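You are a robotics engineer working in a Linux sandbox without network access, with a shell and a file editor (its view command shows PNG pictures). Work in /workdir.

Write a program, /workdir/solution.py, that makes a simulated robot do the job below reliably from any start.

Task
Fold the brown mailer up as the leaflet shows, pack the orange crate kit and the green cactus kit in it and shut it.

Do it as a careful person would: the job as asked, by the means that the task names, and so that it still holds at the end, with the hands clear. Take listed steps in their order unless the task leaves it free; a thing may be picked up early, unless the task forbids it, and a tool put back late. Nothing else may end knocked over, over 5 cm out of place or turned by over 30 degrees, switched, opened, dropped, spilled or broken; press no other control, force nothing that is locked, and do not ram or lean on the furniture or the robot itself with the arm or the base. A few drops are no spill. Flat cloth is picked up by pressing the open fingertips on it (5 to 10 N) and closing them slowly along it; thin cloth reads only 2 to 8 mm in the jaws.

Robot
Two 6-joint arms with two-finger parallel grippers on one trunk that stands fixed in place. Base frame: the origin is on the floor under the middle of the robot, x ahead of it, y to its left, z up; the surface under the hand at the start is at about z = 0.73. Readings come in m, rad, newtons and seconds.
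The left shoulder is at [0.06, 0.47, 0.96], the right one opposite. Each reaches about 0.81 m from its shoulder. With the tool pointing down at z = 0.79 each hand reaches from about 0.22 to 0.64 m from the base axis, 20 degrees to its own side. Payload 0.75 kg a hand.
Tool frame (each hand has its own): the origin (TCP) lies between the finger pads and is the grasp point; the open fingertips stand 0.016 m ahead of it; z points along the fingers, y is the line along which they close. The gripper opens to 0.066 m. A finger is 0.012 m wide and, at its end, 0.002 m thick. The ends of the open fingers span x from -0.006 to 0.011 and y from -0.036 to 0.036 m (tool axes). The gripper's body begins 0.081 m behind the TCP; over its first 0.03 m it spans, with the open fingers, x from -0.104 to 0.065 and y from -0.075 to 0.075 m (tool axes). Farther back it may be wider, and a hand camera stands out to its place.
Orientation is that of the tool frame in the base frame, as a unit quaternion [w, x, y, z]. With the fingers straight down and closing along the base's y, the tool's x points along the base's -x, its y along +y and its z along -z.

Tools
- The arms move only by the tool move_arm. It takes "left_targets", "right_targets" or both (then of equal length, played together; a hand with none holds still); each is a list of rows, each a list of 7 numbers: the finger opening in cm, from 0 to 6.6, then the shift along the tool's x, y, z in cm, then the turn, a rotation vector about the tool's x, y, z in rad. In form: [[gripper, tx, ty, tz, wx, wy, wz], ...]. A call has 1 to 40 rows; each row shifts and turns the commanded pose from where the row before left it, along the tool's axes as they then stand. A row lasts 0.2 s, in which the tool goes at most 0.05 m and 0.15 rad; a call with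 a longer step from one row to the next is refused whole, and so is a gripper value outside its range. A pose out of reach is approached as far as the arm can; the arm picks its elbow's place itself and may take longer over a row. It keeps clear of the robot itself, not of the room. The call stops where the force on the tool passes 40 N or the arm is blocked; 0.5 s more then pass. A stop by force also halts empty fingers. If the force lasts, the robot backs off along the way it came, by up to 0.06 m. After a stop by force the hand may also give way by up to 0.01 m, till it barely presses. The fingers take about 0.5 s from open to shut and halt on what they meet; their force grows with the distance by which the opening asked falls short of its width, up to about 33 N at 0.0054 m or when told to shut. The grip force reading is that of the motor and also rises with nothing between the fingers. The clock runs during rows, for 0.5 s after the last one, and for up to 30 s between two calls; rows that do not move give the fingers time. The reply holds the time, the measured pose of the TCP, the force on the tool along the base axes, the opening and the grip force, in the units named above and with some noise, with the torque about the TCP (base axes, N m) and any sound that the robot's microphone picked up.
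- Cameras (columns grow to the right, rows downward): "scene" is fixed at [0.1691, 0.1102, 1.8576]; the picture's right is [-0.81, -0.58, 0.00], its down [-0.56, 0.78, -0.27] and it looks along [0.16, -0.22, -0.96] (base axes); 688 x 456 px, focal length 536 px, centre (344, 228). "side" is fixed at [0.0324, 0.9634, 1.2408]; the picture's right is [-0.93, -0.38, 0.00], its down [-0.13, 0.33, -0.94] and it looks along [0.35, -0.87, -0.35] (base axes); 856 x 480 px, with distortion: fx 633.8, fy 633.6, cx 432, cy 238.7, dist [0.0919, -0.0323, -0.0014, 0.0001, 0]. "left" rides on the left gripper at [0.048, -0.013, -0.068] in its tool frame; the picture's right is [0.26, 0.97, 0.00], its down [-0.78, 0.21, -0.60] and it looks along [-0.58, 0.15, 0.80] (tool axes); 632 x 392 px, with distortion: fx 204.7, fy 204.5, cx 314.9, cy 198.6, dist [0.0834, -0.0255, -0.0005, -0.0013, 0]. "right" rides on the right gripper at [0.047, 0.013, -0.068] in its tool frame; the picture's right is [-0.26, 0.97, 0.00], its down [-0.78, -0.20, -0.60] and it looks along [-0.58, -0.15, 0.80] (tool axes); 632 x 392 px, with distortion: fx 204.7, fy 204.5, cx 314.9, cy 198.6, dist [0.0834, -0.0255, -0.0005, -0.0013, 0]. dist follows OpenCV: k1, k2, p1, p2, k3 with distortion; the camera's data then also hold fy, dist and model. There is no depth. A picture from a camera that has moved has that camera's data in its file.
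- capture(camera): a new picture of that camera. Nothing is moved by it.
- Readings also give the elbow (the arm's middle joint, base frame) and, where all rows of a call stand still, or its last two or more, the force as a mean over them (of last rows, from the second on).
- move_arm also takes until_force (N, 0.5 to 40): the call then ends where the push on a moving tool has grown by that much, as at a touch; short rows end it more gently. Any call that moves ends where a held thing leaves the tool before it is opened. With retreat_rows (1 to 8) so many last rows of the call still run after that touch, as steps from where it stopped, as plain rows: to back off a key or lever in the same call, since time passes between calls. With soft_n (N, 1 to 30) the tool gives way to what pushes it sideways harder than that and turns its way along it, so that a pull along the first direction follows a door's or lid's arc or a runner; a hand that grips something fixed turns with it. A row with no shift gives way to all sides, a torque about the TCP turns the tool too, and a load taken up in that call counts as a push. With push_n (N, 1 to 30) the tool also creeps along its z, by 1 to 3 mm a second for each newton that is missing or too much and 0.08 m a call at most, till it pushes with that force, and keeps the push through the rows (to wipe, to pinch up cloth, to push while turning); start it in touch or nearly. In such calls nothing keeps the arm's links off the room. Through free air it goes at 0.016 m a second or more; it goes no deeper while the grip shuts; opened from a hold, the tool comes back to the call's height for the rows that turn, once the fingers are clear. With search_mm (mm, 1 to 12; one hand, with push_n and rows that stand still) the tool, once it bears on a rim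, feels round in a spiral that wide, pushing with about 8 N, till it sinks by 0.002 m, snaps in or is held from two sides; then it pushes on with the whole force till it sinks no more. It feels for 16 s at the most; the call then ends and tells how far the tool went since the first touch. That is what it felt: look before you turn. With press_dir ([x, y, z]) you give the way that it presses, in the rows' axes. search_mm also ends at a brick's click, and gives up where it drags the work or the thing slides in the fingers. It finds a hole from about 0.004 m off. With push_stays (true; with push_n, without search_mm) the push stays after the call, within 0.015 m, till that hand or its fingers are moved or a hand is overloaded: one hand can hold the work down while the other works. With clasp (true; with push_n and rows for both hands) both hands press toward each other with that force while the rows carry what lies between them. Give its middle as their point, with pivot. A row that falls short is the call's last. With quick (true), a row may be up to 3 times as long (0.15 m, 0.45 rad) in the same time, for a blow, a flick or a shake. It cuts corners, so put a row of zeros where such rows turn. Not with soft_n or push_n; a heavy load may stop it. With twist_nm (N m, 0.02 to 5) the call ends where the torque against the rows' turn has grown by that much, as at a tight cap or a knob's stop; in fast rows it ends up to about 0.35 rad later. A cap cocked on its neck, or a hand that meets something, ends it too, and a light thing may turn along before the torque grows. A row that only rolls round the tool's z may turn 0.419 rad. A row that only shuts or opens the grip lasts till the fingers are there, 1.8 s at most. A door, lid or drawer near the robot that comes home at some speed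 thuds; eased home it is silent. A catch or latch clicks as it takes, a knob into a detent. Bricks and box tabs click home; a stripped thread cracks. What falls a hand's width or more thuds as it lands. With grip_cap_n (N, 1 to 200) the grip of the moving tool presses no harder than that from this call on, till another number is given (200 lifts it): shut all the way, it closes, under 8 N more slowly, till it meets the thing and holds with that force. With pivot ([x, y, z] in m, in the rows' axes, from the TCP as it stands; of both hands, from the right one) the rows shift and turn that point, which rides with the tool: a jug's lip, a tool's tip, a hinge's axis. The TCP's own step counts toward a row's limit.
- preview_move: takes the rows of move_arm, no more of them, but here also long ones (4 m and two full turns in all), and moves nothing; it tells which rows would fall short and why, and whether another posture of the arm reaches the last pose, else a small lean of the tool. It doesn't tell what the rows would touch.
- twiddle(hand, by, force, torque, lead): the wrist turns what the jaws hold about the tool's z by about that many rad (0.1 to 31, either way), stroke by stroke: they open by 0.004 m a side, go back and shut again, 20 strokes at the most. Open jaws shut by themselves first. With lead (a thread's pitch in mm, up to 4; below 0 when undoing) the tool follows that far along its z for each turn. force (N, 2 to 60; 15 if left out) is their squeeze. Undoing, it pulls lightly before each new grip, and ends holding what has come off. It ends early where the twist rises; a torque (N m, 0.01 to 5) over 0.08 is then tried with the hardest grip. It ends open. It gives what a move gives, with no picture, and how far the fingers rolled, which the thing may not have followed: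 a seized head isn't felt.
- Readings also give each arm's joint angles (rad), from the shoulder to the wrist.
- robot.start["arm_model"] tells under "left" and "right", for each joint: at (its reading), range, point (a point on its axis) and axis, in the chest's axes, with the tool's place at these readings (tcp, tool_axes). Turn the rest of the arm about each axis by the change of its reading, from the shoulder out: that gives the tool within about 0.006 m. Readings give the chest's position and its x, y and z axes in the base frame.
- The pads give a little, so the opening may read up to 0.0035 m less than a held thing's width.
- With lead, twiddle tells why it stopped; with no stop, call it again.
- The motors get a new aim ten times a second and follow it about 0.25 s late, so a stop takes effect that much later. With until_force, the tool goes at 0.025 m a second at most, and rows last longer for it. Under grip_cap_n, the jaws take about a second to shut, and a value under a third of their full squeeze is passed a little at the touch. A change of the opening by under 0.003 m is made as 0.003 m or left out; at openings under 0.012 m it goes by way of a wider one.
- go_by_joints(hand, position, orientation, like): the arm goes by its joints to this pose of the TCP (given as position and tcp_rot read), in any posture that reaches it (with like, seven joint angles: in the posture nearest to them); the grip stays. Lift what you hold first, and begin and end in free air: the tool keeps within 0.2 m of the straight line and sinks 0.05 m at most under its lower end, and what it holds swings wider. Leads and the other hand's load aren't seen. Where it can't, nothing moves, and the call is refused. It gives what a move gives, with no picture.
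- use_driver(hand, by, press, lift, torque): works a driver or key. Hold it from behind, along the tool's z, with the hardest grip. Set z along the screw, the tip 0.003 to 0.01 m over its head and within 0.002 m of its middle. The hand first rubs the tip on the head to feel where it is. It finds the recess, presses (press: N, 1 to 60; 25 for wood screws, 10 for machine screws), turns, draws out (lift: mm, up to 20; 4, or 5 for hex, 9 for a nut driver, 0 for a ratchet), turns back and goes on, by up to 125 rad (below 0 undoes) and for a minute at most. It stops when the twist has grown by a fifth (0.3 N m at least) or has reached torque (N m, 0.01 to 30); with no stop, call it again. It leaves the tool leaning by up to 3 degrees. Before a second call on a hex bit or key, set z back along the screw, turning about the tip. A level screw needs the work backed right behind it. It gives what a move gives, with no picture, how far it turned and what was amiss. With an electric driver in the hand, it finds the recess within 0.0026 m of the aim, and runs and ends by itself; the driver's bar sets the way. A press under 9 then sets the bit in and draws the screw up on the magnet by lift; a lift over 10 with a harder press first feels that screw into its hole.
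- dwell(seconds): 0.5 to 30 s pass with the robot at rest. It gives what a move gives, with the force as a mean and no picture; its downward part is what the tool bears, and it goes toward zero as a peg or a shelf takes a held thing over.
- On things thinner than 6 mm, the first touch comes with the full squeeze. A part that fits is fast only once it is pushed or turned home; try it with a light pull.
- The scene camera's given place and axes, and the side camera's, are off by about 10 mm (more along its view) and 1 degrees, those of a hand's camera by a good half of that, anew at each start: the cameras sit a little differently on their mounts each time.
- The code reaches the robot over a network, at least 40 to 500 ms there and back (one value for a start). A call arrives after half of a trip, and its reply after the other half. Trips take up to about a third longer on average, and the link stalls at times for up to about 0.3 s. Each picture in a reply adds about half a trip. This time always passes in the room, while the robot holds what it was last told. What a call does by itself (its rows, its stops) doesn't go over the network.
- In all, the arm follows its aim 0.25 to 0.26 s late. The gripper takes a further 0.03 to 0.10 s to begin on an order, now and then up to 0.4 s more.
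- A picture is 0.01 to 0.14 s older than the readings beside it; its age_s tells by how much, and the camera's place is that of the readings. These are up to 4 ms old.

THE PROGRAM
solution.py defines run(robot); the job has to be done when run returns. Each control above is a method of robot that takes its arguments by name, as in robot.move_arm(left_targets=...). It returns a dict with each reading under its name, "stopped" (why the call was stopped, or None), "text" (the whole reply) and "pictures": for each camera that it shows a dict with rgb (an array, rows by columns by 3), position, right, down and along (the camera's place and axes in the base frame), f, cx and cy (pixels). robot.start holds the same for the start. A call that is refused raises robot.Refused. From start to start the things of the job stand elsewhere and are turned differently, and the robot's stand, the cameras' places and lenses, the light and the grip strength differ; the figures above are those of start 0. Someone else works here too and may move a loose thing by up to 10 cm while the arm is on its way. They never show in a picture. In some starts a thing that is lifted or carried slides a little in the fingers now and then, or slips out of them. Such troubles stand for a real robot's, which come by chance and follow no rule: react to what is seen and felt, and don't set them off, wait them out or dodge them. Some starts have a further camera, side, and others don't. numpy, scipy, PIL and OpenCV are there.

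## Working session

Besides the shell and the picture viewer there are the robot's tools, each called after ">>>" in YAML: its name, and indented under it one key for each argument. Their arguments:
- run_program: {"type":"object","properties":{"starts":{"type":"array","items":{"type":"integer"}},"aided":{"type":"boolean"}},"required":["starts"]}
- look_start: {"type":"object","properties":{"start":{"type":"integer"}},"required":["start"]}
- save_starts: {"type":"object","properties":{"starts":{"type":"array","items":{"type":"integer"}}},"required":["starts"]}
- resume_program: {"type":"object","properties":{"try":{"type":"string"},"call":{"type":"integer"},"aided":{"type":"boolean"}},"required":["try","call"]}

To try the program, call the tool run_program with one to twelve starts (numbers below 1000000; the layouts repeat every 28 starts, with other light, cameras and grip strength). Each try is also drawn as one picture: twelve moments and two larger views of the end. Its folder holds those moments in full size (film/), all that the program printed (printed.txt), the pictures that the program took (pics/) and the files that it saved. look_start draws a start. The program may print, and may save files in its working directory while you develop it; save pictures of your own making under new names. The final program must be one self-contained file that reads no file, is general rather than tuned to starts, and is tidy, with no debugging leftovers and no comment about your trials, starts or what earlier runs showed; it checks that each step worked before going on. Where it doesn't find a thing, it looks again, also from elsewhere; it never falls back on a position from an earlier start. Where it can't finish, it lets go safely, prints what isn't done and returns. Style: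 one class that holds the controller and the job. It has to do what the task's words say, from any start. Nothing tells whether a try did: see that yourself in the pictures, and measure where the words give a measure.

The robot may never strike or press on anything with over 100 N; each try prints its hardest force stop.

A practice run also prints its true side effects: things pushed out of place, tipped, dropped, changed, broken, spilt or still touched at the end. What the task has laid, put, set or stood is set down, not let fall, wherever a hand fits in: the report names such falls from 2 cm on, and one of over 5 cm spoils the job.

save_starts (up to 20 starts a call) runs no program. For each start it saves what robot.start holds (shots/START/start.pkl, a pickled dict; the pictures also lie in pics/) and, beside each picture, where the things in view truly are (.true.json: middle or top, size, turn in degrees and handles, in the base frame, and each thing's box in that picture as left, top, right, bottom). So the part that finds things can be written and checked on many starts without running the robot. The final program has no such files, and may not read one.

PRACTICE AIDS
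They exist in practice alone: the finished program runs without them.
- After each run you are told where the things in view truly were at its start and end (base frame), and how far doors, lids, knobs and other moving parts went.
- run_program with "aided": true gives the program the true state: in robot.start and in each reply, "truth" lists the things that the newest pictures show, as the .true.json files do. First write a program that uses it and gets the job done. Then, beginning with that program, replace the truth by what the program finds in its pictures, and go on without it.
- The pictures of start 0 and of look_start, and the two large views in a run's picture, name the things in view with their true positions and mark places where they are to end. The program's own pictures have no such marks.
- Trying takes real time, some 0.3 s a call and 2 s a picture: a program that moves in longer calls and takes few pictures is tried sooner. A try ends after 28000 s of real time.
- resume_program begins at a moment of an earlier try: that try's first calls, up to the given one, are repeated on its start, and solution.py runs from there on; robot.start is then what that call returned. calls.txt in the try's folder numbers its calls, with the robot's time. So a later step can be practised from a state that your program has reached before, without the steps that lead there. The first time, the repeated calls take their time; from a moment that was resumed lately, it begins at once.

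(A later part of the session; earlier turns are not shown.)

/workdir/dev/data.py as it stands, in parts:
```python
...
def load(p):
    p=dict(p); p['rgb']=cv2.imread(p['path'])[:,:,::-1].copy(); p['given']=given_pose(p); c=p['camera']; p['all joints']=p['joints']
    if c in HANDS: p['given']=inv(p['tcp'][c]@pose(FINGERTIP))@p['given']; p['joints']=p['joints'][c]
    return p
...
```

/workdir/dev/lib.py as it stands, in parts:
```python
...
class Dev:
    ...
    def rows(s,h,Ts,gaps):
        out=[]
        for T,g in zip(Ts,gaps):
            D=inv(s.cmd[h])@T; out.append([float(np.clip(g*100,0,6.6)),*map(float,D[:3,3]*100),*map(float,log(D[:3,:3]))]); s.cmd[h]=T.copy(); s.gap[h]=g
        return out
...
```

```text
truly, at the end (base frame, m): brown mailer middle [0.37, -0.024, 0.731], turned -93.0 degrees; orange crate kit middle [0.373, -0.057, 0.741], turned -2.0 degrees; brown mailer inside top [0.374, -0.025, 0.733], turned -93.0 degrees; green cactus kit middle [0.379, 0.003, 0.742], turned -4.0 degrees; brown mailer right wall top middle [0.365, -0.11, 0.795], turned to 80.9 degrees (shut 90.0, open 0.0); brown mailer left wall top middle [0.375, 0.061, 0.795], turned to 80.8 degrees (shut 90.0, open 0.0); brown mailer right outer wall middle [0.365, -0.113, 0.763], turned to 89.6 degrees (shut 90.0, open 0.0); brown mailer right lid wing middle [0.366, -0.101, 0.769], turned to 91.0 degrees (shut 90.0, open 0.0); brown mailer left outer wall middle [0.375, 0.064, 0.763], turned to 89.6 degrees (shut 90.0, open 0.0); brown mailer right inner wall middle [0.365, -0.106, 0.765], turned to 98.3 degrees (shut 90.0, open 0.0); brown mailer right back ear middle [0.395, -0.111, 0.761], turned to 89.5 degrees (shut 90.0, open 0.0); brown mailer right front ear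 middle [0.333, -0.108, 0.762], turned to 89.5 degrees (shut 90.0, open 0.0); brown mailer left inner wall middle [0.374, 0.057, 0.765], turned to 98.5 degrees (shut 90.0, open 0.0); brown mailer left lid wing middle [0.375, 0.051, 0.769], turned to 92.6 degrees (shut 90.0, open 0.0); brown mailer left front ear middle [0.343, 0.062, 0.762], turned to 89.5 degrees (shut 90.0, open 0.0); brown mailer left back ear middle [0.405, 0.059, 0.761], turned to 89.5 degrees (shut 90.0, open 0.0)
truly, parts that move: brown mailer right back ear turns from 90 (shut) to 0 (open) degrees: 0 at the start, -1.6 to 164.8 on the way, 89.5 at the end; brown mailer right lid wing turns from 90 (shut) to 0 (open) degrees: 0 at the start, -2.9 to 171.6 on the way, 91 at the end; brown mailer right wall top turns from 90 (shut) to 0 (open) degrees: 0 at the start, -0.6 to 98.8 on the way, 80.9 at the end; brown mailer right outer wall turns from 90 (shut) to 0 (open) degrees: -0 at the start, -0 to 90.4 on the way, 89.6 at the end; brown mailer right inner wall turns from 90 (shut) to 0 (open) degrees: 0 at the start, -0.1 to 110.4 on the way, 98.3 at the end; brown mailer back wall turns from 90 (shut) to 0 (open) degrees: -0 at the start, -0.1 to 135.2 on the way, 91.2 at the end; brown mailer lid turns from 90 (shut) to 0 (open) degrees: -0 at the start, -16.1 to 91.2 on the way, 91.2 at the end; brown mailer tuck flap turns from 90 (shut) to 0 (open) degrees: -0 at the start, -0 to 127 on the way, 88.4 at the end

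start 305: the program ran to its end; ended at 1027 s after 648 calls; force stops 0; side effects: none; picture: runs/115_start305/film.png
truly, at the start (base frame, m): brown mailer middle [0.465, -0.191, 0.731], turned -171.0 degrees; orange crate kit middle [0.478, -0.007, 0.738], turned -159.0 degrees; brown mailer inside top [0.466, -0.195, 0.733], turned -171.0 degrees; green cactus kit middle [0.354, 0.02, 0.739], turned 172.0 degrees; brown mailer back wall middle [0.479, -0.279, 0.731], turned to -0.0 degrees (shut 90.0, open 0.0); brown mailer right back ear middle [0.37, -0.294, 0.731], turned to 0.0 degrees (shut 90.0, open 0.0); brown mailer lid middle [0.492, -0.364, 0.731], turned to -0.0 degrees (shut 90.0, open 0.0); brown mailer right lid wing middle [0.393, -0.38, 0.731], turned to 0.0 degrees (shut 90.0, open 0.0); brown mailer right outer wall middle [0.347, -0.21, 0.731], turned to -0.0 degrees (shut 90.0, open 0.0); brown mailer left back ear middle [0.587, -0.26, 0.731], turned to 0.0 degrees (shut 90.0, open 0.0); brown mailer left lid wing middle [0.591, -0.348, 0.731], turned to 0.0 degrees (shut 90.0, open 0.0); brown mailer tuck flap middle [0.505, -0.445, 0.731], turned to -0.0 degrees (shut 90.0, open 0.0); brown mailer right wall top middle [0.312, -0.215, 0.731], turned to 0.0 degrees (shut 90.0, open 0.0); brown mailer right inner wall middle [0.278, -0.221, 0.731], turned to 0.0 degrees (shut 90.0, open 0.0); brown mailer left outer wall middle [0.584, -0.173, 0.731], turned to -0.0 degrees (shut 90.0, open 0.0); brown mailer front wall middle [0.452, -0.105, 0.731], turned to 0.0 degrees (shut 90.0, open 0.0)
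truly, at the end (base frame, m): brown mailer middle [0.367, -0.013, 0.731], turned -90.0 degrees; orange crate kit middle [0.375, -0.043, 0.741], turned -179.0 degrees; brown mailer inside top [0.371, -0.013, 0.733], turned -90.0 degrees; green cactus kit middle [0.375, 0.018, 0.742], turned 0.0 degrees; brown mailer right wall top middle [0.368, -0.098, 0.795], turned to 81.1 degrees (shut 90.0, open 0.0); brown mailer left wall top middle [0.367, 0.072, 0.795], turned to 80.5 degrees (shut 90.0, open 0.0); pink-potted cactus middle [0.43, 0.165, 0.753], turned -81.0 degrees; brown mailer right outer wall middle [0.368, -0.102, 0.763], turned to 89.6 degrees (shut 90.0, open 0.0); brown mailer left outer wall middle [0.367, 0.075, 0.763], turned to 89.6 degrees (shut 90.0, open 0.0); brown mailer right lid wing middle [0.369, -0.089, 0.769], turned to 91.7 degrees (shut 90.0, open 0.0); brown mailer right inner wall middle [0.368, -0.095, 0.765], turned to 98.2 degrees (shut 90.0, open 0.0); brown mailer left lid wing middle [0.368, 0.064, 0.769], turned to 89.5 degrees (shut 90.0, open 0.0); brown mailer left inner wall middle [0.367, 0.068, 0.765], turned to 98.8 degrees (shut 90.0, open 0.0); red-potted cactus middle [0.43, 0.225, 0.745], turned -90.0 degrees; brown mailer right back ear middle [0.399, -0.098, 0.761], turned to 89.5 degrees (shut 90.0, open 0.0); brown mailer right front ear middle [0.336, -0.098, 0.762], turned to 89.5 degrees (shut 90.0, open 0.0)
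truly, parts that move: brown mailer back wall turns from 90 (shut) to 0 (open) degrees: -0 at the start, -0.1 to 135.3 on the way, 91.2 at the end; brown mailer right back ear turns from 90 (shut) to 0 (open) degrees: 0 at the start, -1.6 to 160.9 on the way, 89.5 at the end; brown mailer lid turns from 90 (shut) to 0 (open) degrees: -0 at the start, -16.9 to 91.2 on the way, 91.2 at the end; brown mailer right lid wing turns from 90 (shut) to 0 (open) degrees: 0 at the start, -2.6 to 172 on the way, 91.7 at the end; brown mailer right outer wall turns from 90 (shut) to 0 (open) degrees: -0 at the start, -0.1 to 90.4 on the way, 89.6 at the end; brown mailer left back ear turns from 90 (shut) to 0 (open) degrees: 0 at the start, -1.6 to 164 on the way, 89.5 at the end; brown mailer left lid wing turns from 90 (shut) to 0 (open) degrees: 0 at the start, -4.6 to 172 on the way, 89.5 at the end; brown mailer tuck flap turns from 90 (shut) to 0 (open) degrees: -0 at the start, -1 to 127.2 on the way, 88.4 at the end
```

```bash
cd /workdir; cmp solution.py solution_115.py && echo same; ls runs/115_start295 | head; ls runs/115_start295/film | head -20; ls runs/115_start288/pics | wc -l; ls runs/115_start288/pics | head -5; head -c 1500 runs/115_start288/calls.txt; for s in 288 295 299 300 301 302 281 289 291 304 283 305; do echo "$s: $(cat runs/115_start$s/printed.txt | wc -l)"; done
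```

```text
same
calls.txt
film
film.png
pics
printed.txt
solution.py
00_0s.png
01_144s.png
02_318s.png
03_485s.png
04_582s.png
05_683s.png
06_779s.png
07_833s.png
08_862s.png
09_910s.png
10_944s.png
11_970s.png
484
000_left.json
000_left.png
000_right.json
000_right.png
000_scene.json
1 3.8 s move_arm
2 4.2 s capture
3 5.8 s capture
4 9.1 s move_arm
5 9.5 s capture
6 10.0 s capture
7 12.8 s move_arm
8 13.3 s capture
9 14.0 s capture
10 17.3 s move_arm
11 17.7 s capture
12 18.3 s capture
13 22.2 s move_arm
14 22.6 s capture
15 23.2 s capture
16 28.3 s move_arm
17 28.7 s capture
18 29.5 s capture
19 32.2 s move_arm
20 32.6 s capture
21 33.2 s capture
22 43.1 s move_arm
23 43.5 s capture
24 44.4 s capture
25 50.2 s move_arm
26 50.6 s capture
27 53.0 s move_arm
28 55.4 s move_arm
29 56.7 s move_arm
30 62.5 s move_arm
31 64.5 s move_arm
32 66.0 s move_arm
33 67.7 s move_arm
34 70.8 s move_arm
35 71.2 s capture
36 73.9 s move_arm
37 76.0 s move_arm
38 77.4 s move_arm
39 81.1 s move_arm
40 83.0 s move_arm
41 84.5 s move_arm
42 86.2 s move_arm
43 91.7 s move_arm
44 92.0 s capture
45 93.0 s capture
46 93.8 s capture
47 99.9 s move_arm
48 101.9 s move_arm
49 103.9 s move_arm
50 104.3 s capture
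51 105.3 s capture
52 106.1 s capture
53 114.5 s move_arm
54 114.9 s capture
55 115.9 s capture
56 116.7 s capture
57 119.7 s move_arm
58 121.7 s move_arm
59 123.7 s move_arm
60 124.0 s capture
61 125.0 s capture
62 126.0 s capture
63 129.3 s move_arm
64 129.6 s capture
65 130.6 s capture
66 131.6 s capture
67 134.7 s move_arm
68 136.7 s move_arm
69 138.7 s move_arm
70 139.0 s capture
71 140.0 s capture
72 140.9 s capture
73 142.9 s capture
74 146.9 s move_arm
75 147.3 s capture
76 147.9 s capture
77 150.6 s move_arm
78 151.0 s capture
79 151.5 s capture
80 154.8 s move_arm
81288: 8
295: 1
299: 1
300: 1
301: 1
302: 0
281: 0
289: 0
291: 0
304: 0
283: 0
305: 0
```

View /workdir/runs/115_start300/film.png

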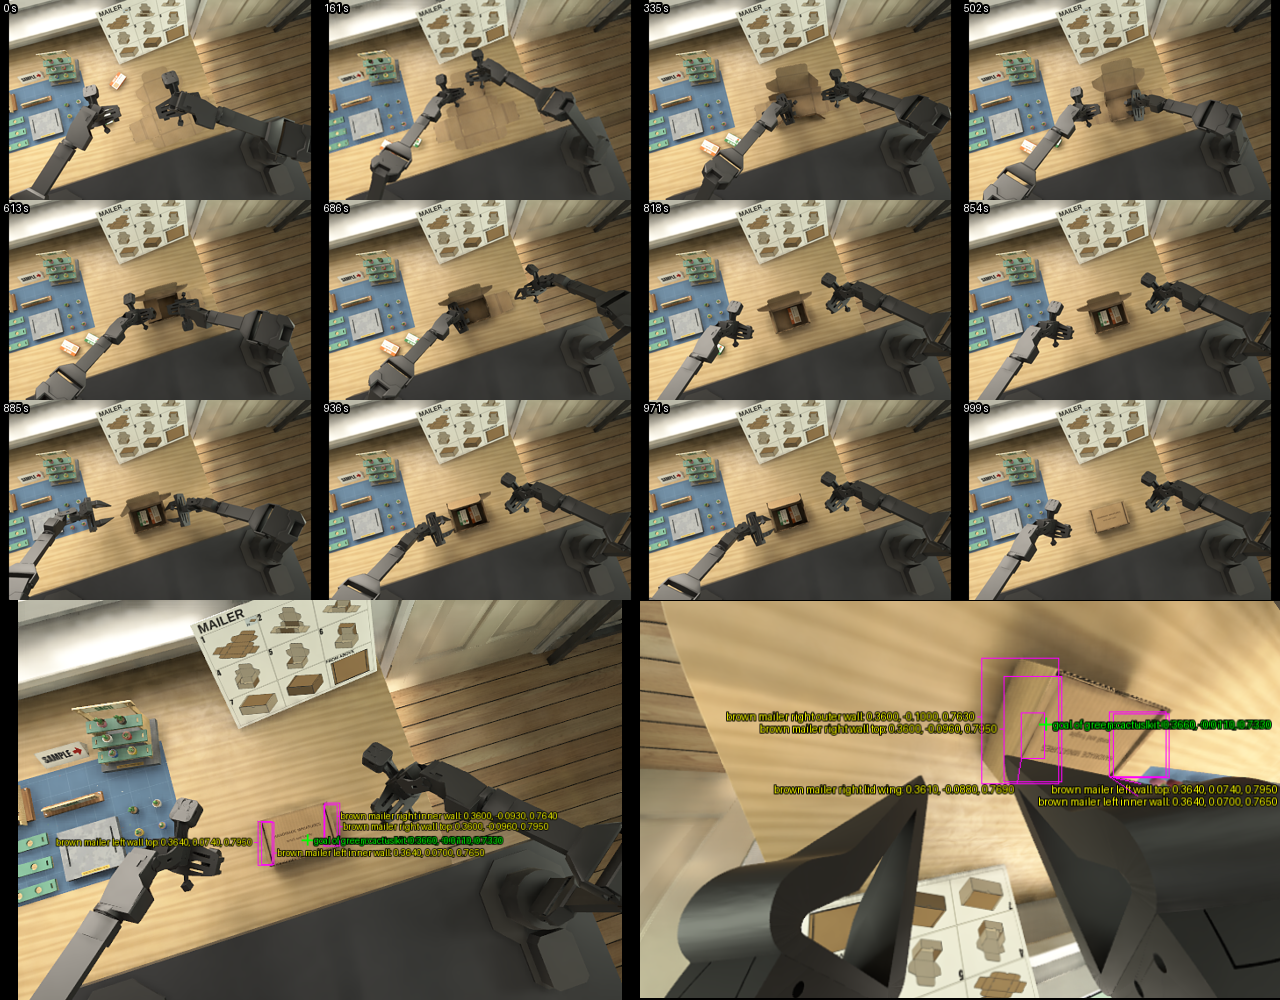

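```bash
cd /workdir; stat -c '%y %n' solution_115.py runs/115_start*/film.png | cut -c12-19,36- ; python3 - <<'EOF'
import cv2,glob,json,numpy as np
ends={288:(.39,-.076),295:(.375,-.028),299:(.366,-.015),300:(.362,-.011),301:(.37,-.016),302:(.364,-.019),281:(.367,-.024),289:(.37,-.016),291:(.364,-.019),304:(.367,-.011),283:(.37,-.024),305:(.367,-.013)}
T=[]
for s,(x,y) in ends.items():
    f=sorted(glob.glob(f'runs/115_start{s}/pics/*_scene.png'))[-1]; j=json.load(open(f[:-3]+'json')); im=cv2.imread(f)
    d=np.array([x,y,.79])-j['position']; u=j['cx']+j['f']*(d@j['right'])/(d@j['along']); v=j['cy']+j['f']*(d@j['down'])/(d@j['along'])
    z=2.4*536/j['f']; c=cv2.warpAffine(im,np.array([[z,0,170-z*u],[0,z,130-z*v]]),(340,260),flags=cv2.INTER_CUBIC); cv2.putText(c,str(s),(5,20),0,.7,(255,255,255),2); T.append(c)
cv2.imwrite('tmp/a.png',np.vstack([np.hstack(T[i:i+4]) for i in (0,4,8)]))
EOF
```

```text
14:48:37 solution_115.py
00:00:00 runs/115_start281/film.png
00:00:00 runs/115_start283/film.png
00:00:00 runs/115_start288/film.png
00:00:00 runs/115_start289/film.png
00:00:00 runs/115_start291/film.png
00:00:00 runs/115_start295/film.png
00:00:00 runs/115_start299/film.png
00:00:00 runs/115_start300/film.png
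00:00:00 runs/115_start301/film.png
00:00:00 runs/115_start302/film.png
00:00:00 runs/115_start304/film.png
00:00:00 runs/115_start305/film.png
```

View /workdir/tmp/a.png

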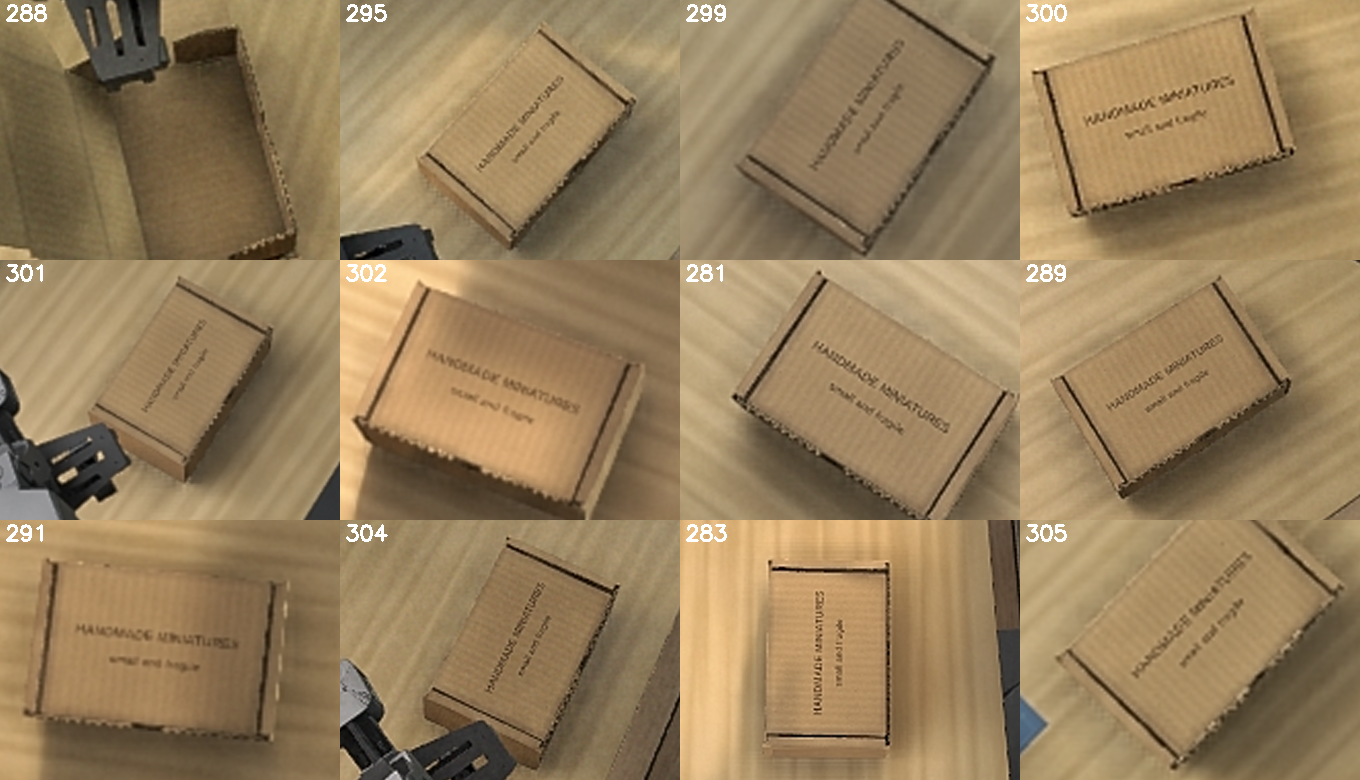

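View /workdir/runs/115_start288/film.png

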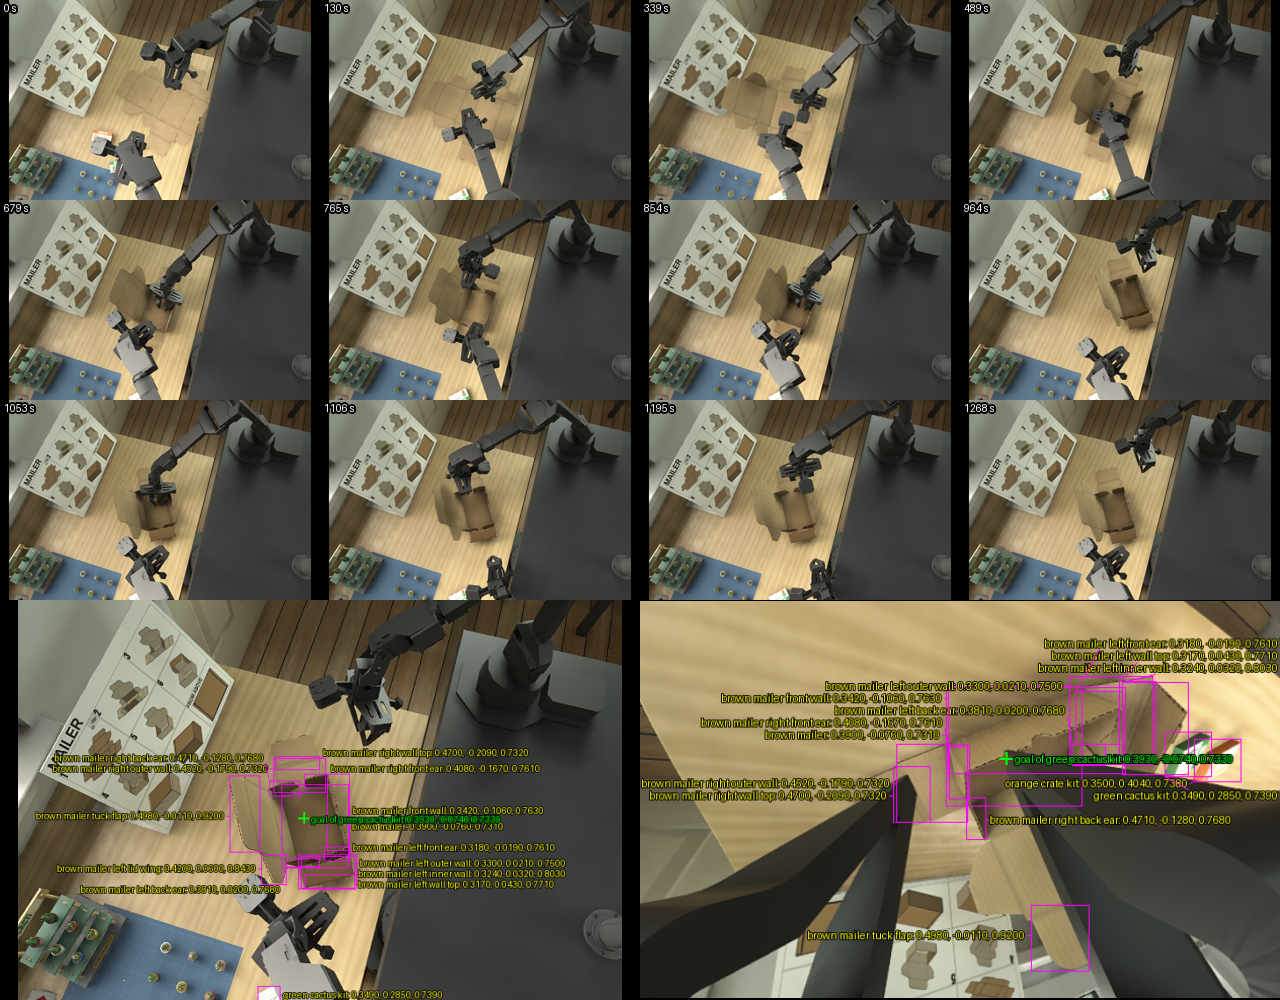

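```bash
cd /workdir; awk '$2>600 && $2<1000 {printf "%s:%d%s ", $1,$2,substr($4,1,1)}' runs/115_start288/calls.txt; echo; ls runs/115_start288/pics/*.png | xargs -n1 basename | sed 's/.png//; s/_scene/s/; s/_left/l/; s/_right/r/' | tr '\n' ' ' | cut -c1-1500; echo; cat runs/115_start288/pics/$(ls runs/115_start288/pics | grep left.json | sed -n 50p) | tr -d ' \n' | cut -c1-700; echo; grep -n -A32 "== 11" runs/114_start224/log.txt | cut -c1-235 | grep -v "hoped" | tail -22
```

```text
298:601m 299:603m 300:604c 301:605c 302:605c 303:610m 304:611m 305:612c 306:613c 307:614c 308:617m 309:619m 310:621m 311:622m 312:624m 313:626m 314:628m 315:630m 316:630c 317:631c 318:632c 319:635m 320:637m 321:639m 322:640m 323:642m 324:644m 325:646m 326:648m 327:652m 328:655m 329:655c 330:656c 331:657c 332:664m 333:665m 334:666c 335:667c 336:668c 337:671m 338:673m 339:674m 340:675m 341:678m 342:678c 343:679c 344:680c 345:683m 346:685m 347:685c 348:686c 349:687c 350:691m 351:692m 352:696m 353:698m 354:700m 355:700c 356:701c 357:702c 358:706m 359:711m 360:713m 361:714m 362:714c 363:715c 364:716c 365:722m 366:723m 367:727m 368:729m 369:731m 370:737m 371:738c 372:738c 373:739c 374:746m 375:746c 376:747c 377:748c 378:752m 379:754m 380:757m 381:758m 382:759m 383:761m 384:763m 385:764m 386:765c 387:766c 388:767c 389:771m 390:773m 391:776m 392:777c 393:778c 394:779c 395:783m 396:784m 397:787m 398:787c 399:788c 400:789c 401:792m 402:795m 403:796m 404:797m 405:798m 406:799m 407:800m 408:802m 409:803m 410:804m 411:805m 412:806m 413:807m 414:808m 415:810m 416:811c 417:812c 418:813c 419:815m 420:819m 421:820m 422:821m 423:823m 424:825m 425:827m 426:828m 427:833m 428:833c 429:834c 430:835c 431:842m 432:844m 433:844c 434:845c 435:846c 436:850m 437:851m 438:854m 439:854c 440:855c 441:856c 442:859m 443:861m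 444:863m 445:869m 446:870c 447:871c 448:872c 449:878m 450:878c 451:879c 452:880c 453:884m 454:886m 455:888m 456:890m 457:891m 458:893m 459:895m 460:896m 461:896c 462:897c 463:898c 464:902m 465:904m 466:907m 467:907c 468:908c 469:909c 470:913m 471:916m 472:917m 473:918m 474:919m 475:921m 476:922m 477:923m 478:924m 479:925m 480:926m 481:927m 482:928m 483:929m 484:931m 485:933m 486:933c 487:934c 488:935c 489:945m 490:949m 491:950m 492:952m 493:953m 494:955m 495:956m 496:958m 497:963m 498:963c 499:964c 500:965c 501:976m 502:978m 503:978c 504:979c 505:980c 506:983m 507:985m 508:986g 509:987m 510:989m 511:990m 512:992m 513:994m 514:995m 515:999m 516:999c 
000l 000r 000s 000_side 002s 003s 005l 006r 009l 010r 012l 013r 016l 017r 020l 021r 023l 024r 027s 028s 031l 043l 056s 057l 058r 063s 064l 065r 068s 069l 070r 075s 076l 077r 079s 080l 081r 086s 087l 088r 089s 091l 092r 095l 096r 098l 099r 102l 103r 105l 106r 109l 110r 114s 115l 116r 120s 121l 122r 129s 130l 131r 138s 139l 140r 148s 149l 150r 153s 154l 155r 159s 160l 161r 180s 181l 182r 184s 185l 186r 207s 208l 209r 212s 213l 214r 220s 221l 222r 230s 231l 232r 235s 236l 237r 243s 244l 245r 250s 251l 252r 257s 258l 259r 262s 263l 264r 267s 268l 269r 277s 278l 279r 282s 283l 284r 293s 294l 295r 304s 305l 306r 317s 318l 319r 322s 323l 324r 330s 331l 332r 335s 336l 337r 346s 347l 348r 359s 360l 361r 364s 365l 366r 372s 373l 374r 377s 378l 379r 385s 386l 387r 392s 393l 394r 401s 402l 403r 405s 406l 407r 416s 417l 418r 422s 423l 424r 428s 429l 430r 446s 447l 448r 458s 459l 460r 463s 464l 465r 469s 470l 471r 476s 477l 478r 480s 481l 482r 491s 492l 493r 497s 498l 499r 516s 517l 518r 528s 529l 530r 533s 534l 535r 546s 547l 548r 551s 552l 553r 564s 565l 566r 569s 570l 571r 577s 578l 579r 585s 586l 587r 589s 590l 591r 600s 601l 602r 620s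 621l 622r 625s 626l 627r 636s 637l 638r 640s 641l 642r 653s 654l 655r 

{"position":[0.3528,0.1195,0.9701],"right":[0.2939,0.8945,-0.3367],"down":[0.7771,-0.0184,0.6292],"along":[0.5567,-0.4465,-0.7005],"f":204.7,"cx":314.9,"cy":198.6,"fy":204.5,"dist":[0.0834,-0.0255,-0.0005,-0.0013,0],"model":"radial","age_s":0.033}

95-335 510s   squeezed le-2,-2,-0 g66.1 re-2,1,2 g26.2 | 380,-90,-92 F=78 B=59 lfe=84 lbe=83 rfe=87 rbe=84
97-341 516s look45 fold_side>raise_side:1754 q0.27 lo~2 | 380,-90,-92 F=78 B=59 li=22 lfe=84 lbe=83 rfe=87 rbe=84
99-348 527s look46 fold_side>raise_side:1765 q0.27  | 380,-90,-92 F=78 B=59 lo=36 li=23 lfe=85 lbe=83 rfe=87 rbe=84
100-351 537s   twist le-1,0,-1 g2.2 re-2,1,3 g26.2 | 380,-90,-92 F=78 B=59 lo=3 lt=89 li=6 lfe=85 lbe=83 rfe=87 rbe=84
102-357 546s look47 fold_side>stand_walls:1845 q0.24  | 383,-93,-92 F=78 lo=24 lt=52 li=6 lfe=85 lbe=83 rw=-3 rfe=87 rbe=84
104-361 552s look48 stand_walls>hold_upright:1814 q0.25  | 383,-93,-92 F=78 lo=25 lt=51 li=6 lfe=85 lbe=83 rfe=87 rbe=84
105-368 565s   front le-0,2,2 g2.2 re3,-1,-3 g37.9 | 382,-93,-92 F=88 lo=25 lt=50 li=6 lfe=85 lbe=83 rw=-3 rfe=87 rbe=84
107-372 566s look49 stand_walls>hold_upright:1814 q0.25  | 382,-93,-92 B=59 lo=26 lt=50 li=6 lfe=85 lbe=83 rw=-3 rfe=87 rbe=84
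108-375 574s   back le-1,3,2 g2.2 re2,3,2 g1.9 | 383,-94,-92 tilt2 F=88 B=91 lo=18 lt=55 li=6 lfe=85 lbe=83 rw=-3 rfe=87 rbe=90
110-378 574s look50 fold_side>stand_walls:1853 q0.14 F~85 | 383,-94,-92 tilt2 F=88 B=91 lo=18 lt=55 li=6 lfe=85 lbe=84 rw=-3 rfe=87 rbe=89
112-384 582s look51 fold_side>let_side_go:1798 q0.19 lo~26 li~4 | 383,-94,-92 tilt2 F=88 B=92 lt=45 li=15 rw=-3 rfe=87 rbe=89
113-386 588s   closed le6,0,5 g57.3 re3,2,1 g1.9 | 381,-96,-92 tilt1 B=92 lo=62 lt=65 li=27 lfe=86 lbe=89 rw=-3 rfe=87 rbe=90
114-387 589s   eased le6,-0,5 g57.3 re0,-0,-0 g1.9 | 381,-96,-92 tilt1 B=92 lo=62 lt=65 li=27 lfe=86 lbe=88 rw=-3 rfe=87 rbe=90
115-388 590s   eased le6,-0,5 g57.3 re0,-0,-1 g1.9 | 380,-97,-92 tilt1 B=92 lo=62 lt=65 li=27 lfe=86 lbe=88 rw=-3 rfe=87 rbe=90
116-389 590s   eased le7,0,5 g57.3 re1,-0,-2 g1.9 | 380,-97,-92 tilt2 B=92 lo=62 lt=65 li=27 lfe=86 lbe=88 rw=-3 rfe=87 rbe=90
117-390 591s   eased le7,0,6 g57.3 re1,-1,-3 g1.9 | 380,-97,-92 tilt2 B=92 lo=61 lt=65 li=27 lfe=86 lbe=88 rw=-3 rfe=87 rbe=90
118-391 592s   eased le7,0,6 g57.3 re2,-2,-4 g1.9 | 379,-98,-92 tilt2 B=92 lo=60 lt=65 li=27 lfe=86 lbe=88 rw=-3 rfe=87 rbe=90
119-392 593s   eased le7,0,6 g57.3 re2,-2,-5 g1.9 | 379,-98,-92 tilt1 B=92 lo=60 lt=65 li=27 lfe=86 lbe=88 rw=-3 rfe=87 rbe=90
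120-393 594s   eased le7,0,7 g57.3 re3,-2,-6 g1.9 | 379,-99,-92 tilt1 B=92 lo=60 lt=65 li=27 lfe=86 lbe=88 rw=-3 rfe=87 rbe=90
121-394 594s   eased le7,1,7 g57.3 re4,-3,-7 g1.9 | 379,-99,-92 tilt1 B=92 lo=59 lt=65 li=27 lfe=86 lbe=88 rw=-3 rfe=87 rbe=90
122-395 595s   eased le7,1,7 g57.3 re5,-3,-8 g1.9 | 379,-100,-92 tilt1 B=92 lo=58 lt=65 li=27 lfe=86 lbe=88 rw=-3 rfe=87 rbe=90
123-396 596s   eased le8,1,7 g57.3 re5,-3,-7 g1.9 | 379,-100,-93 tilt1 B=91 lo=58 lt=65 li=27 lfe=86 lbe=88 rw=-3 rfe=87 rbe=90
```

```bash
cd /workdir; cat > tmp/look288.py <<'EOF'
import cv2,glob,json,numpy as np,sys
d='runs/115_start288'
caps=[(int(l.split()[0]),float(l.split()[1])) for l in open(d+'/calls.txt') if 'capture' in l]
fs=[f for f in sorted(glob.glob(d+'/pics/*.png')) if not f.split('/')[-1].startswith('000')]
assert len(caps)==len(fs),(len(caps),len(fs))
want=list(map(int,sys.argv[1:])); rows=[]
for i,(c,t) in enumerate(caps):
    if c in want:
        r=[]
        for f in fs[i:i+3]:
            j=json.load(open(f[:-3]+'json')); im=cv2.imread(f)
            if 'scene' in f:
                e=np.array([.385,-.06,.77])-j['position']; u=j['cx']+j['f']*(e@j['right'])/(e@j['along']); v=j['cy']+j['f']*(e@j['down'])/(e@j['along'])
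                z=1.7; im=cv2.warpAffine(im,np.array([[z,0,160-z*u],[0,z,155-z*v]]),(320,310),flags=cv2.INTER_CUBIC); cv2.putText(im,f'{c} {t:.0f}s',(5,20),0,.6,(255,255,255),2)
            else: im=cv2.resize(im,(500,310),interpolation=cv2.INTER_AREA)
            r.append(im)
        rows.append(np.hstack(r))
cv2.imwrite('tmp/a.png',np.vstack(rows))
EOF
python3 tmp/look288.py 371 398 416 428
```

```text
(no output)
```

View /workdir/tmp/a.png

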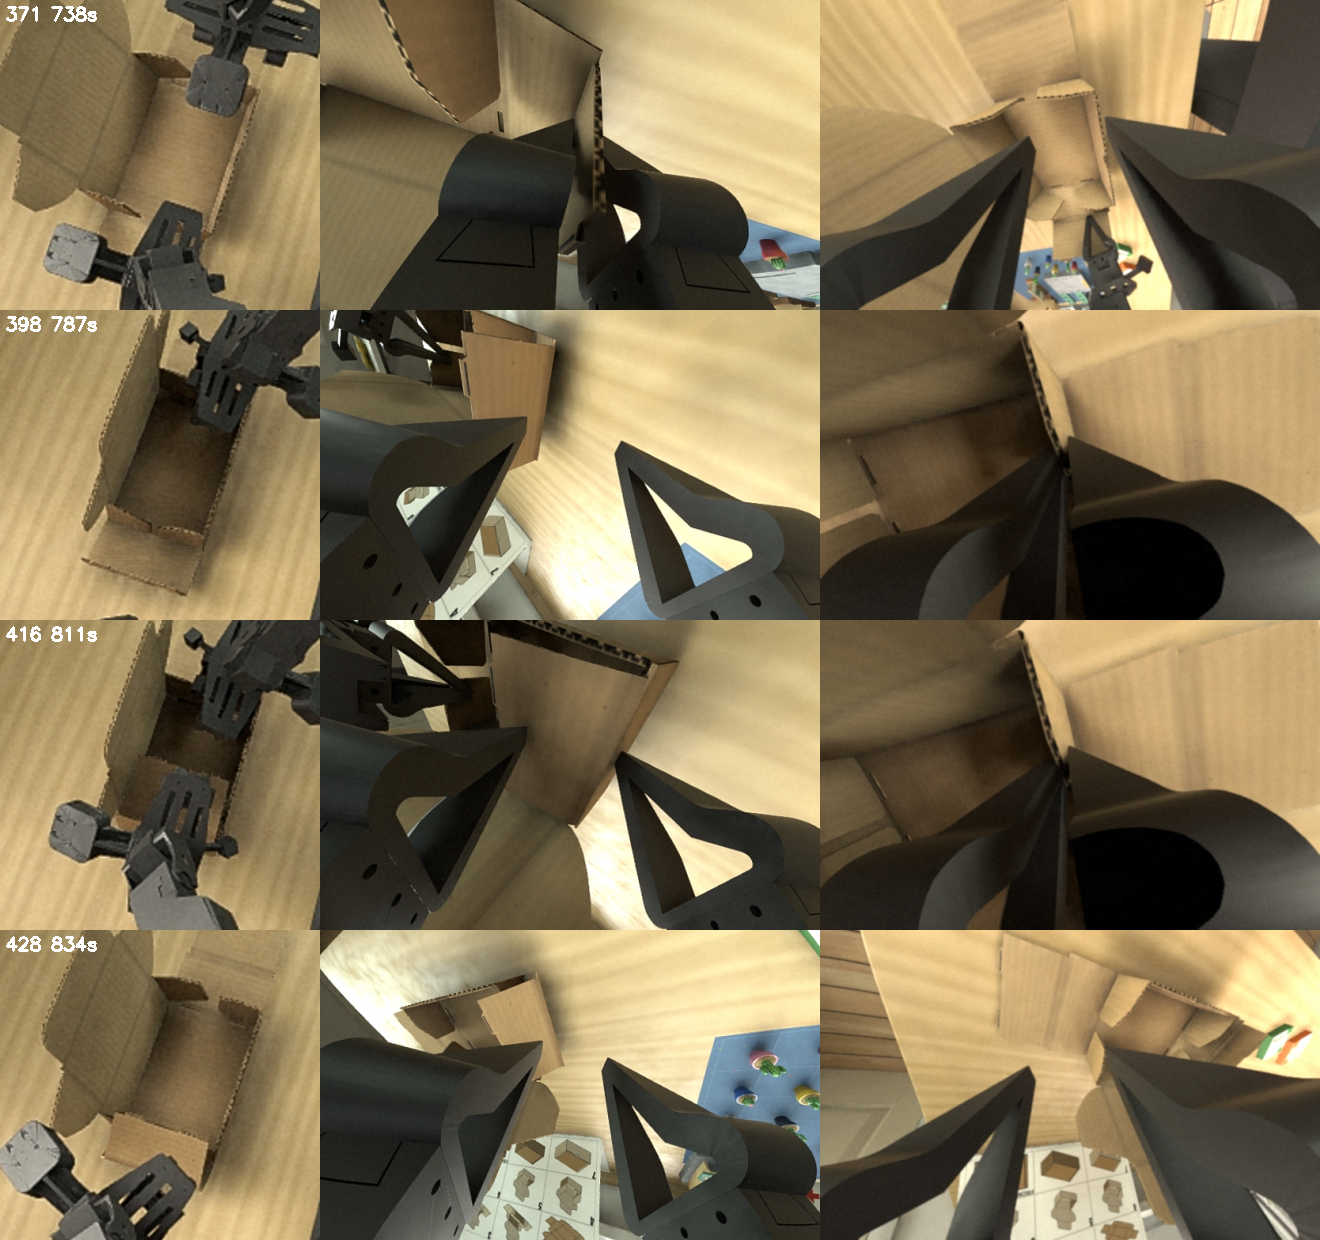

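```bash
cd /workdir; for f in runs/114_start*/log.txt runs/113_start*/log.txt; do echo "$(echo $f | cut -d/ -f2) eased $(grep -c eased $f) roll $(grep -c 'does not roll' $f) | $(grep eased $f | tail -1 | grep -o 're[-0-9,]* \|B=[0-9]*\|tilt[0-9]*' | tr '\n' ' ')"; done; awk '/== 11/{p=1} /== 12/{p=0} p' runs/114_start224/log.txt | grep -v hoped | sed -n '28,75p' | sed 's/ rfe=[0-9]*//; s/ rw=-3//; s/fold_side>//' | cut -c1-200
```

```text
114_start224 eased 26 roll 1 | re5,-4,-13  tilt1 B=88 
114_start226 eased 13 roll 0 | re6,-3,-9  tilt2 B=90 
114_start228 eased 13 roll 0 | re6,-3,-9  tilt1 B=91 
114_start230 eased 11 roll 0 | re4,-2,-7  tilt2 B=91 
114_start236 eased 12 roll 0 | re5,-4,-7  tilt2 B=89 
114_start237 eased 14 roll 0 | re6,-4,-10  tilt2 B=90 
114_start241 eased 13 roll 0 | re4,-3,-9  tilt2 B=91 
114_start247 eased 14 roll 0 | re6,-3,-10  tilt1 B=90 
114_start250 eased 12 roll 0 | re5,-3,-8  tilt2 B=90 
114_start251 eased 11 roll 0 | re4,-3,-7  tilt2 B=90 
114_start255 eased 0 roll 0 | 
114_start266 eased 13 roll 0 | re5,-4,-8  tilt2 B=90 
113_start227 eased 0 roll 0 | 
113_start229 eased 12 roll 0 | re4,-4,-8  tilt2 B=90 
113_start231 eased 0 roll 0 | 
113_start234 eased 9 roll 0 | re-1,-1,-5  tilt3 B=91 
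113_start238 eased 13 roll 0 | re5,-3,-9  tilt2 B=90 
113_start240 eased 11 roll 0 | re3,-1,-7  tilt2 B=90 
113_start242 eased 11 roll 0 | re4,-4,-7  tilt2 B=90 
113_start249 eased 12 roll 0 | re5,-3,-8  tilt2 B=90 
398 598s   eased le8,1,8 g57.3 re5,-3,-8 g1.9 | 379,-101,-93 tilt2 B=90 lo=58 lt=65 li=27 lfe=86 lbe=87 rbe=89
399 599s   up le8,-8,3 g57.4 re6,-3,-8 g1.9 | 374,-106,-90 tilt1 B=90 lo=87 lt=54 li=24 lfe=89 lbe=89 rbe=93
402 599s look52 roll_over:1892 q0.15  | 374,-106,-90 tilt1 B=90 lo=87 lt=54 li=24 lfe=89 lbe=89 rbe=93
403 602s   up le6,-9,-0 g57.4 re6,-3,-8 g1.9 | 367,-110,-85 tilt2 B=90 lo=90 lt=55 li=24 lfe=90 lbe=90 rbe=98
404 605s   in le1,15,10 g38.2 re18,-0,-10 g2.1 [o88.6 t91.3 tab 48.9,9.4] | 383,-115,-94 F=87 B=90 lo=89 lt=91 li=59 lfe=89 lbe=89 rbe=91
404 605s   mishap: the side wall does not roll le1,15,10 g38.2 re18,-0,-10 g2.1 [o88.6 t91.3 tab 48.9,9.4] | 383,-115,-94 F=87 B=90 lo=89 lt=91 li=59 lfe=89 lbe=89 rbe=91
414 617s look53  q0.28 F~87 B~71 lt~30 li~49 | 370,-113,-88 lo=49 lt=49 li=27 lfe=85 lbe=83 rbe=80
419 627s look54 hold_floor>hold:1124 q0.27 lt~29 li~50 | 370,-113,-88 F=87 B=72 lo=49 lt=49 li=27 lfe=85 lbe=83 rbe=80
   STOPPED drag>slide:1145 stopped in row 4 (right hand): the force on the tool passed its limit at 40 N (the reading
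429 638s look55 hold_floor>drag:1162 q0.26 lt~28 li~51 | 383,-89,-88 F=83 B=68 lo=46 lt=49 li=27 lfe=84 lbe=83 rbe=80
436 651s look56 stand_walls:1845 q0.27 lt~31 li~46 | 382,-90,-89 F=83 lt=49 li=27 rbe=80
440 658s look57 stand_walls>hold_upright:1814 q0.28 lt~33 li~44 | 382,-90,-89 F=83 B=68 lt=49 li=27 rbe=80
447 670s   front le-2,-0,-0 g57.0 re-0,-4,-9 g37.9 | 383,-89,-88 F=89 B=67 lt=49 rbe=80
451 671s look58 stand_walls>hold_upright:1814 q0.28 lt~36 | 383,-89,-88 F=89 B=67 lt=49 rbe=80
454 680s   back le-2,0,0 g57.0 re4,1,-1 g1.9 | 393,-85,-96 tilt3 F=90 B=89 lt=49 ro=3 rbe=83
457 680s look59 stand_walls:1853 q0.14 E-0,-4,1 lt~39 | 393,-85,-96 tilt3 F=90 B=89 lt=49 ro=3 rbe=82
459 686s   closed le6,1,2 g57.0 re4,1,-1 g1.9 | 393,-86,-96 tilt2 B=89 lo=82 lt=52 li=27 lfe=89 lbe=89 rbe=82
460 687s   eased le7,2,2 g57.0 re-0,-0,-0 g1.9 | 393,-86,-96 tilt2 B=89 lo=82 lt=52 li=27 lfe=89 lbe=89 rbe=82
461 688s   eased le7,2,2 g57.0 re-0,-0,-1 g1.9 | 393,-86,-96 tilt2 B=89 lo=81 lt=52 li=27 lfe=89 lbe=89 rbe=82
462 689s   eased le7,2,2 g57.0 re-0,-0,-2 g1.9 | 393,-86,-96 tilt2 B=89 lo=81 lt=53 li=27 lfe=89 lbe=89 rbe=82
463 690s   eased le7,2,2 g57.0 re0,-0,-3 g1.9 | 393,-86,-96 tilt2 B=89 lo=81 lt=53 li=27 lfe=89 lbe=89 rbe=82
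464 690s   eased le7,2,3 g57.0 re1,-0,-4 g1.9 | 393,-86,-96 tilt2 B=89 lo=80 lt=53 li=27 lfe=89 lbe=89 rbe=81
465 691s   eased le7,2,3 g57.0 re1,-1,-5 g1.9 | 393,-86,-96 tilt2 B=89 lo=80 lt=53 li=27 lfe=89 lbe=89 rbe=81
466 692s   eased le8,2,3 g57.0 re1,-1,-6 g1.9 | 392,-86,-97 tilt2 B=89 lo=79 lt=53 li=27 lfe=89 lbe=89 rbe=81
467 693s   eased le8,2,3 g57.0 re1,-2,-7 g1.9 | 392,-87,-97 tilt2 B=89 lo=79 lt=53 li=27 lfe=89 lbe=88 rbe=81
468 694s   eased le8,2,4 g57.0 re2,-2,-8 g1.9 | 392,-87,-97 tilt2 B=89 lo=78 lt=53 li=27 lfe=89 lbe=88 rbe=81
469 694s   eased le8,2,4 g57.0 re2,-2,-9 g1.9 | 392,-87,-97 tilt2 B=89 lo=78 lt=53 li=27 lfe=89 lbe=88 rbe=81
470 695s   eased le8,2,4 g57.0 re3,-3,-10 g1.9 | 391,-88,-97 tilt1 B=89 lo=77 lt=54 li=27 lfe=88 lbe=88 rbe=81
471 696s   eased le8,2,4 g57.0 re3,-3,-11 g1.9 | 391,-88,-97 tilt1 B=89 lo=76 lt=54 li=27 lfe=88 lbe=88 rbe=81
472 696s   eased le8,3,5 g57.0 re4,-4,-12 g1.9 | 390,-89,-97 tilt1 B=89 lo=75 lt=54 li=27 lfe=88 lbe=88 rbe=81
473 697s   eased le8,3,5 g57.0 re5,-4,-13 g1.9 | 390,-90,-97 tilt1 B=88 lo=75 lt=54 li=27 lfe=88 lbe=88 rbe=81
474 699s   up le6,-4,1 g57.4 re8,-4,-13 g1.9 | 387,-95,-95 F=90 lo=90 lt=50 li=27 lfe=90 lbe=90 rbe=84
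477 699s look60 roll_over:1892 q0.26 lbe~83 | 387,-95,-95 F=90 lo=90 lt=50 li=27 lfe=90 lbe=90 rbe=84
478 702s   up le4,0,1 g57.6 re9,-3,-13 g2.1 | 386,-99,-94 F=90 lo=90 lt=50 li=27 lfe=90 lbe=90 rbe=86
479 705s   in le4,-1,-1 g38.4 re12,-2,-12 g1.9 [o88.8 t98.0 tab 49.2,8.3] | 386,-101,-94 F=90 B=88 lo=89 lt=98 li=52 lfe=89 lbe=89 rbe=85
480 707s   in le4,-0,-0 g15.1 re10,-4,-12 g1.9 [o89.3 t73.7 tab 72.5,2.8] | 386,-98,-95 F=90 B=88 lo=89 lt=74 li=98 lfe=90 lbe=90 rbe=84
483 710s   clamped le1,2,-0 g9.7 re10,-4,-12 g1.9 [o89.9 t69.3 tab 80.2,2.5] | 387,-98,-95 F=90 B=88 lo=90 lt=69 li=110 lfe=90 lbe=90 rbe=83
   TEXT latch>rock:1917 heard: click, click
484 712s   rocked le2,3,-2 g9.6 re12,-3,-12 g1.9 [o90.4 t80.6 tab 81.4,1.1] CLICK | 387,-100,-96 F=90 B=88 lo=90 lt=81 li=100 lfe=90 lbe=90 rbe=84
487 714s   opened le-1,-1,-5 g22.1 re10,-4,-12 g1.9 [o89.6 t80.3 tab 80.2,1.2] CLICK | 387,-97,-96 F=90 B=88 lo=90 lt=80 li=99 lfe=90 lbe=90 rbe=83
498 727s look61 fold_side:1992 q0.27  | 393,-92,-99 F=90 B=88 lo=90 lt=80 li=99 lfe=90 lbe=90
501 733s   clamped le2,2,0 g8.4 re2,-4,-4 g40.9 CLICK | 396,-95,-99 F=90 B=88 lo=90 lt=81 li=100 lfe=90 lbe=90
509 740s look62 fold_side:1997 q0.31 F~90 B~87 | 391,-40,-91 lo=90 lt=81 li=99 lfe=90 lbe=90
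```

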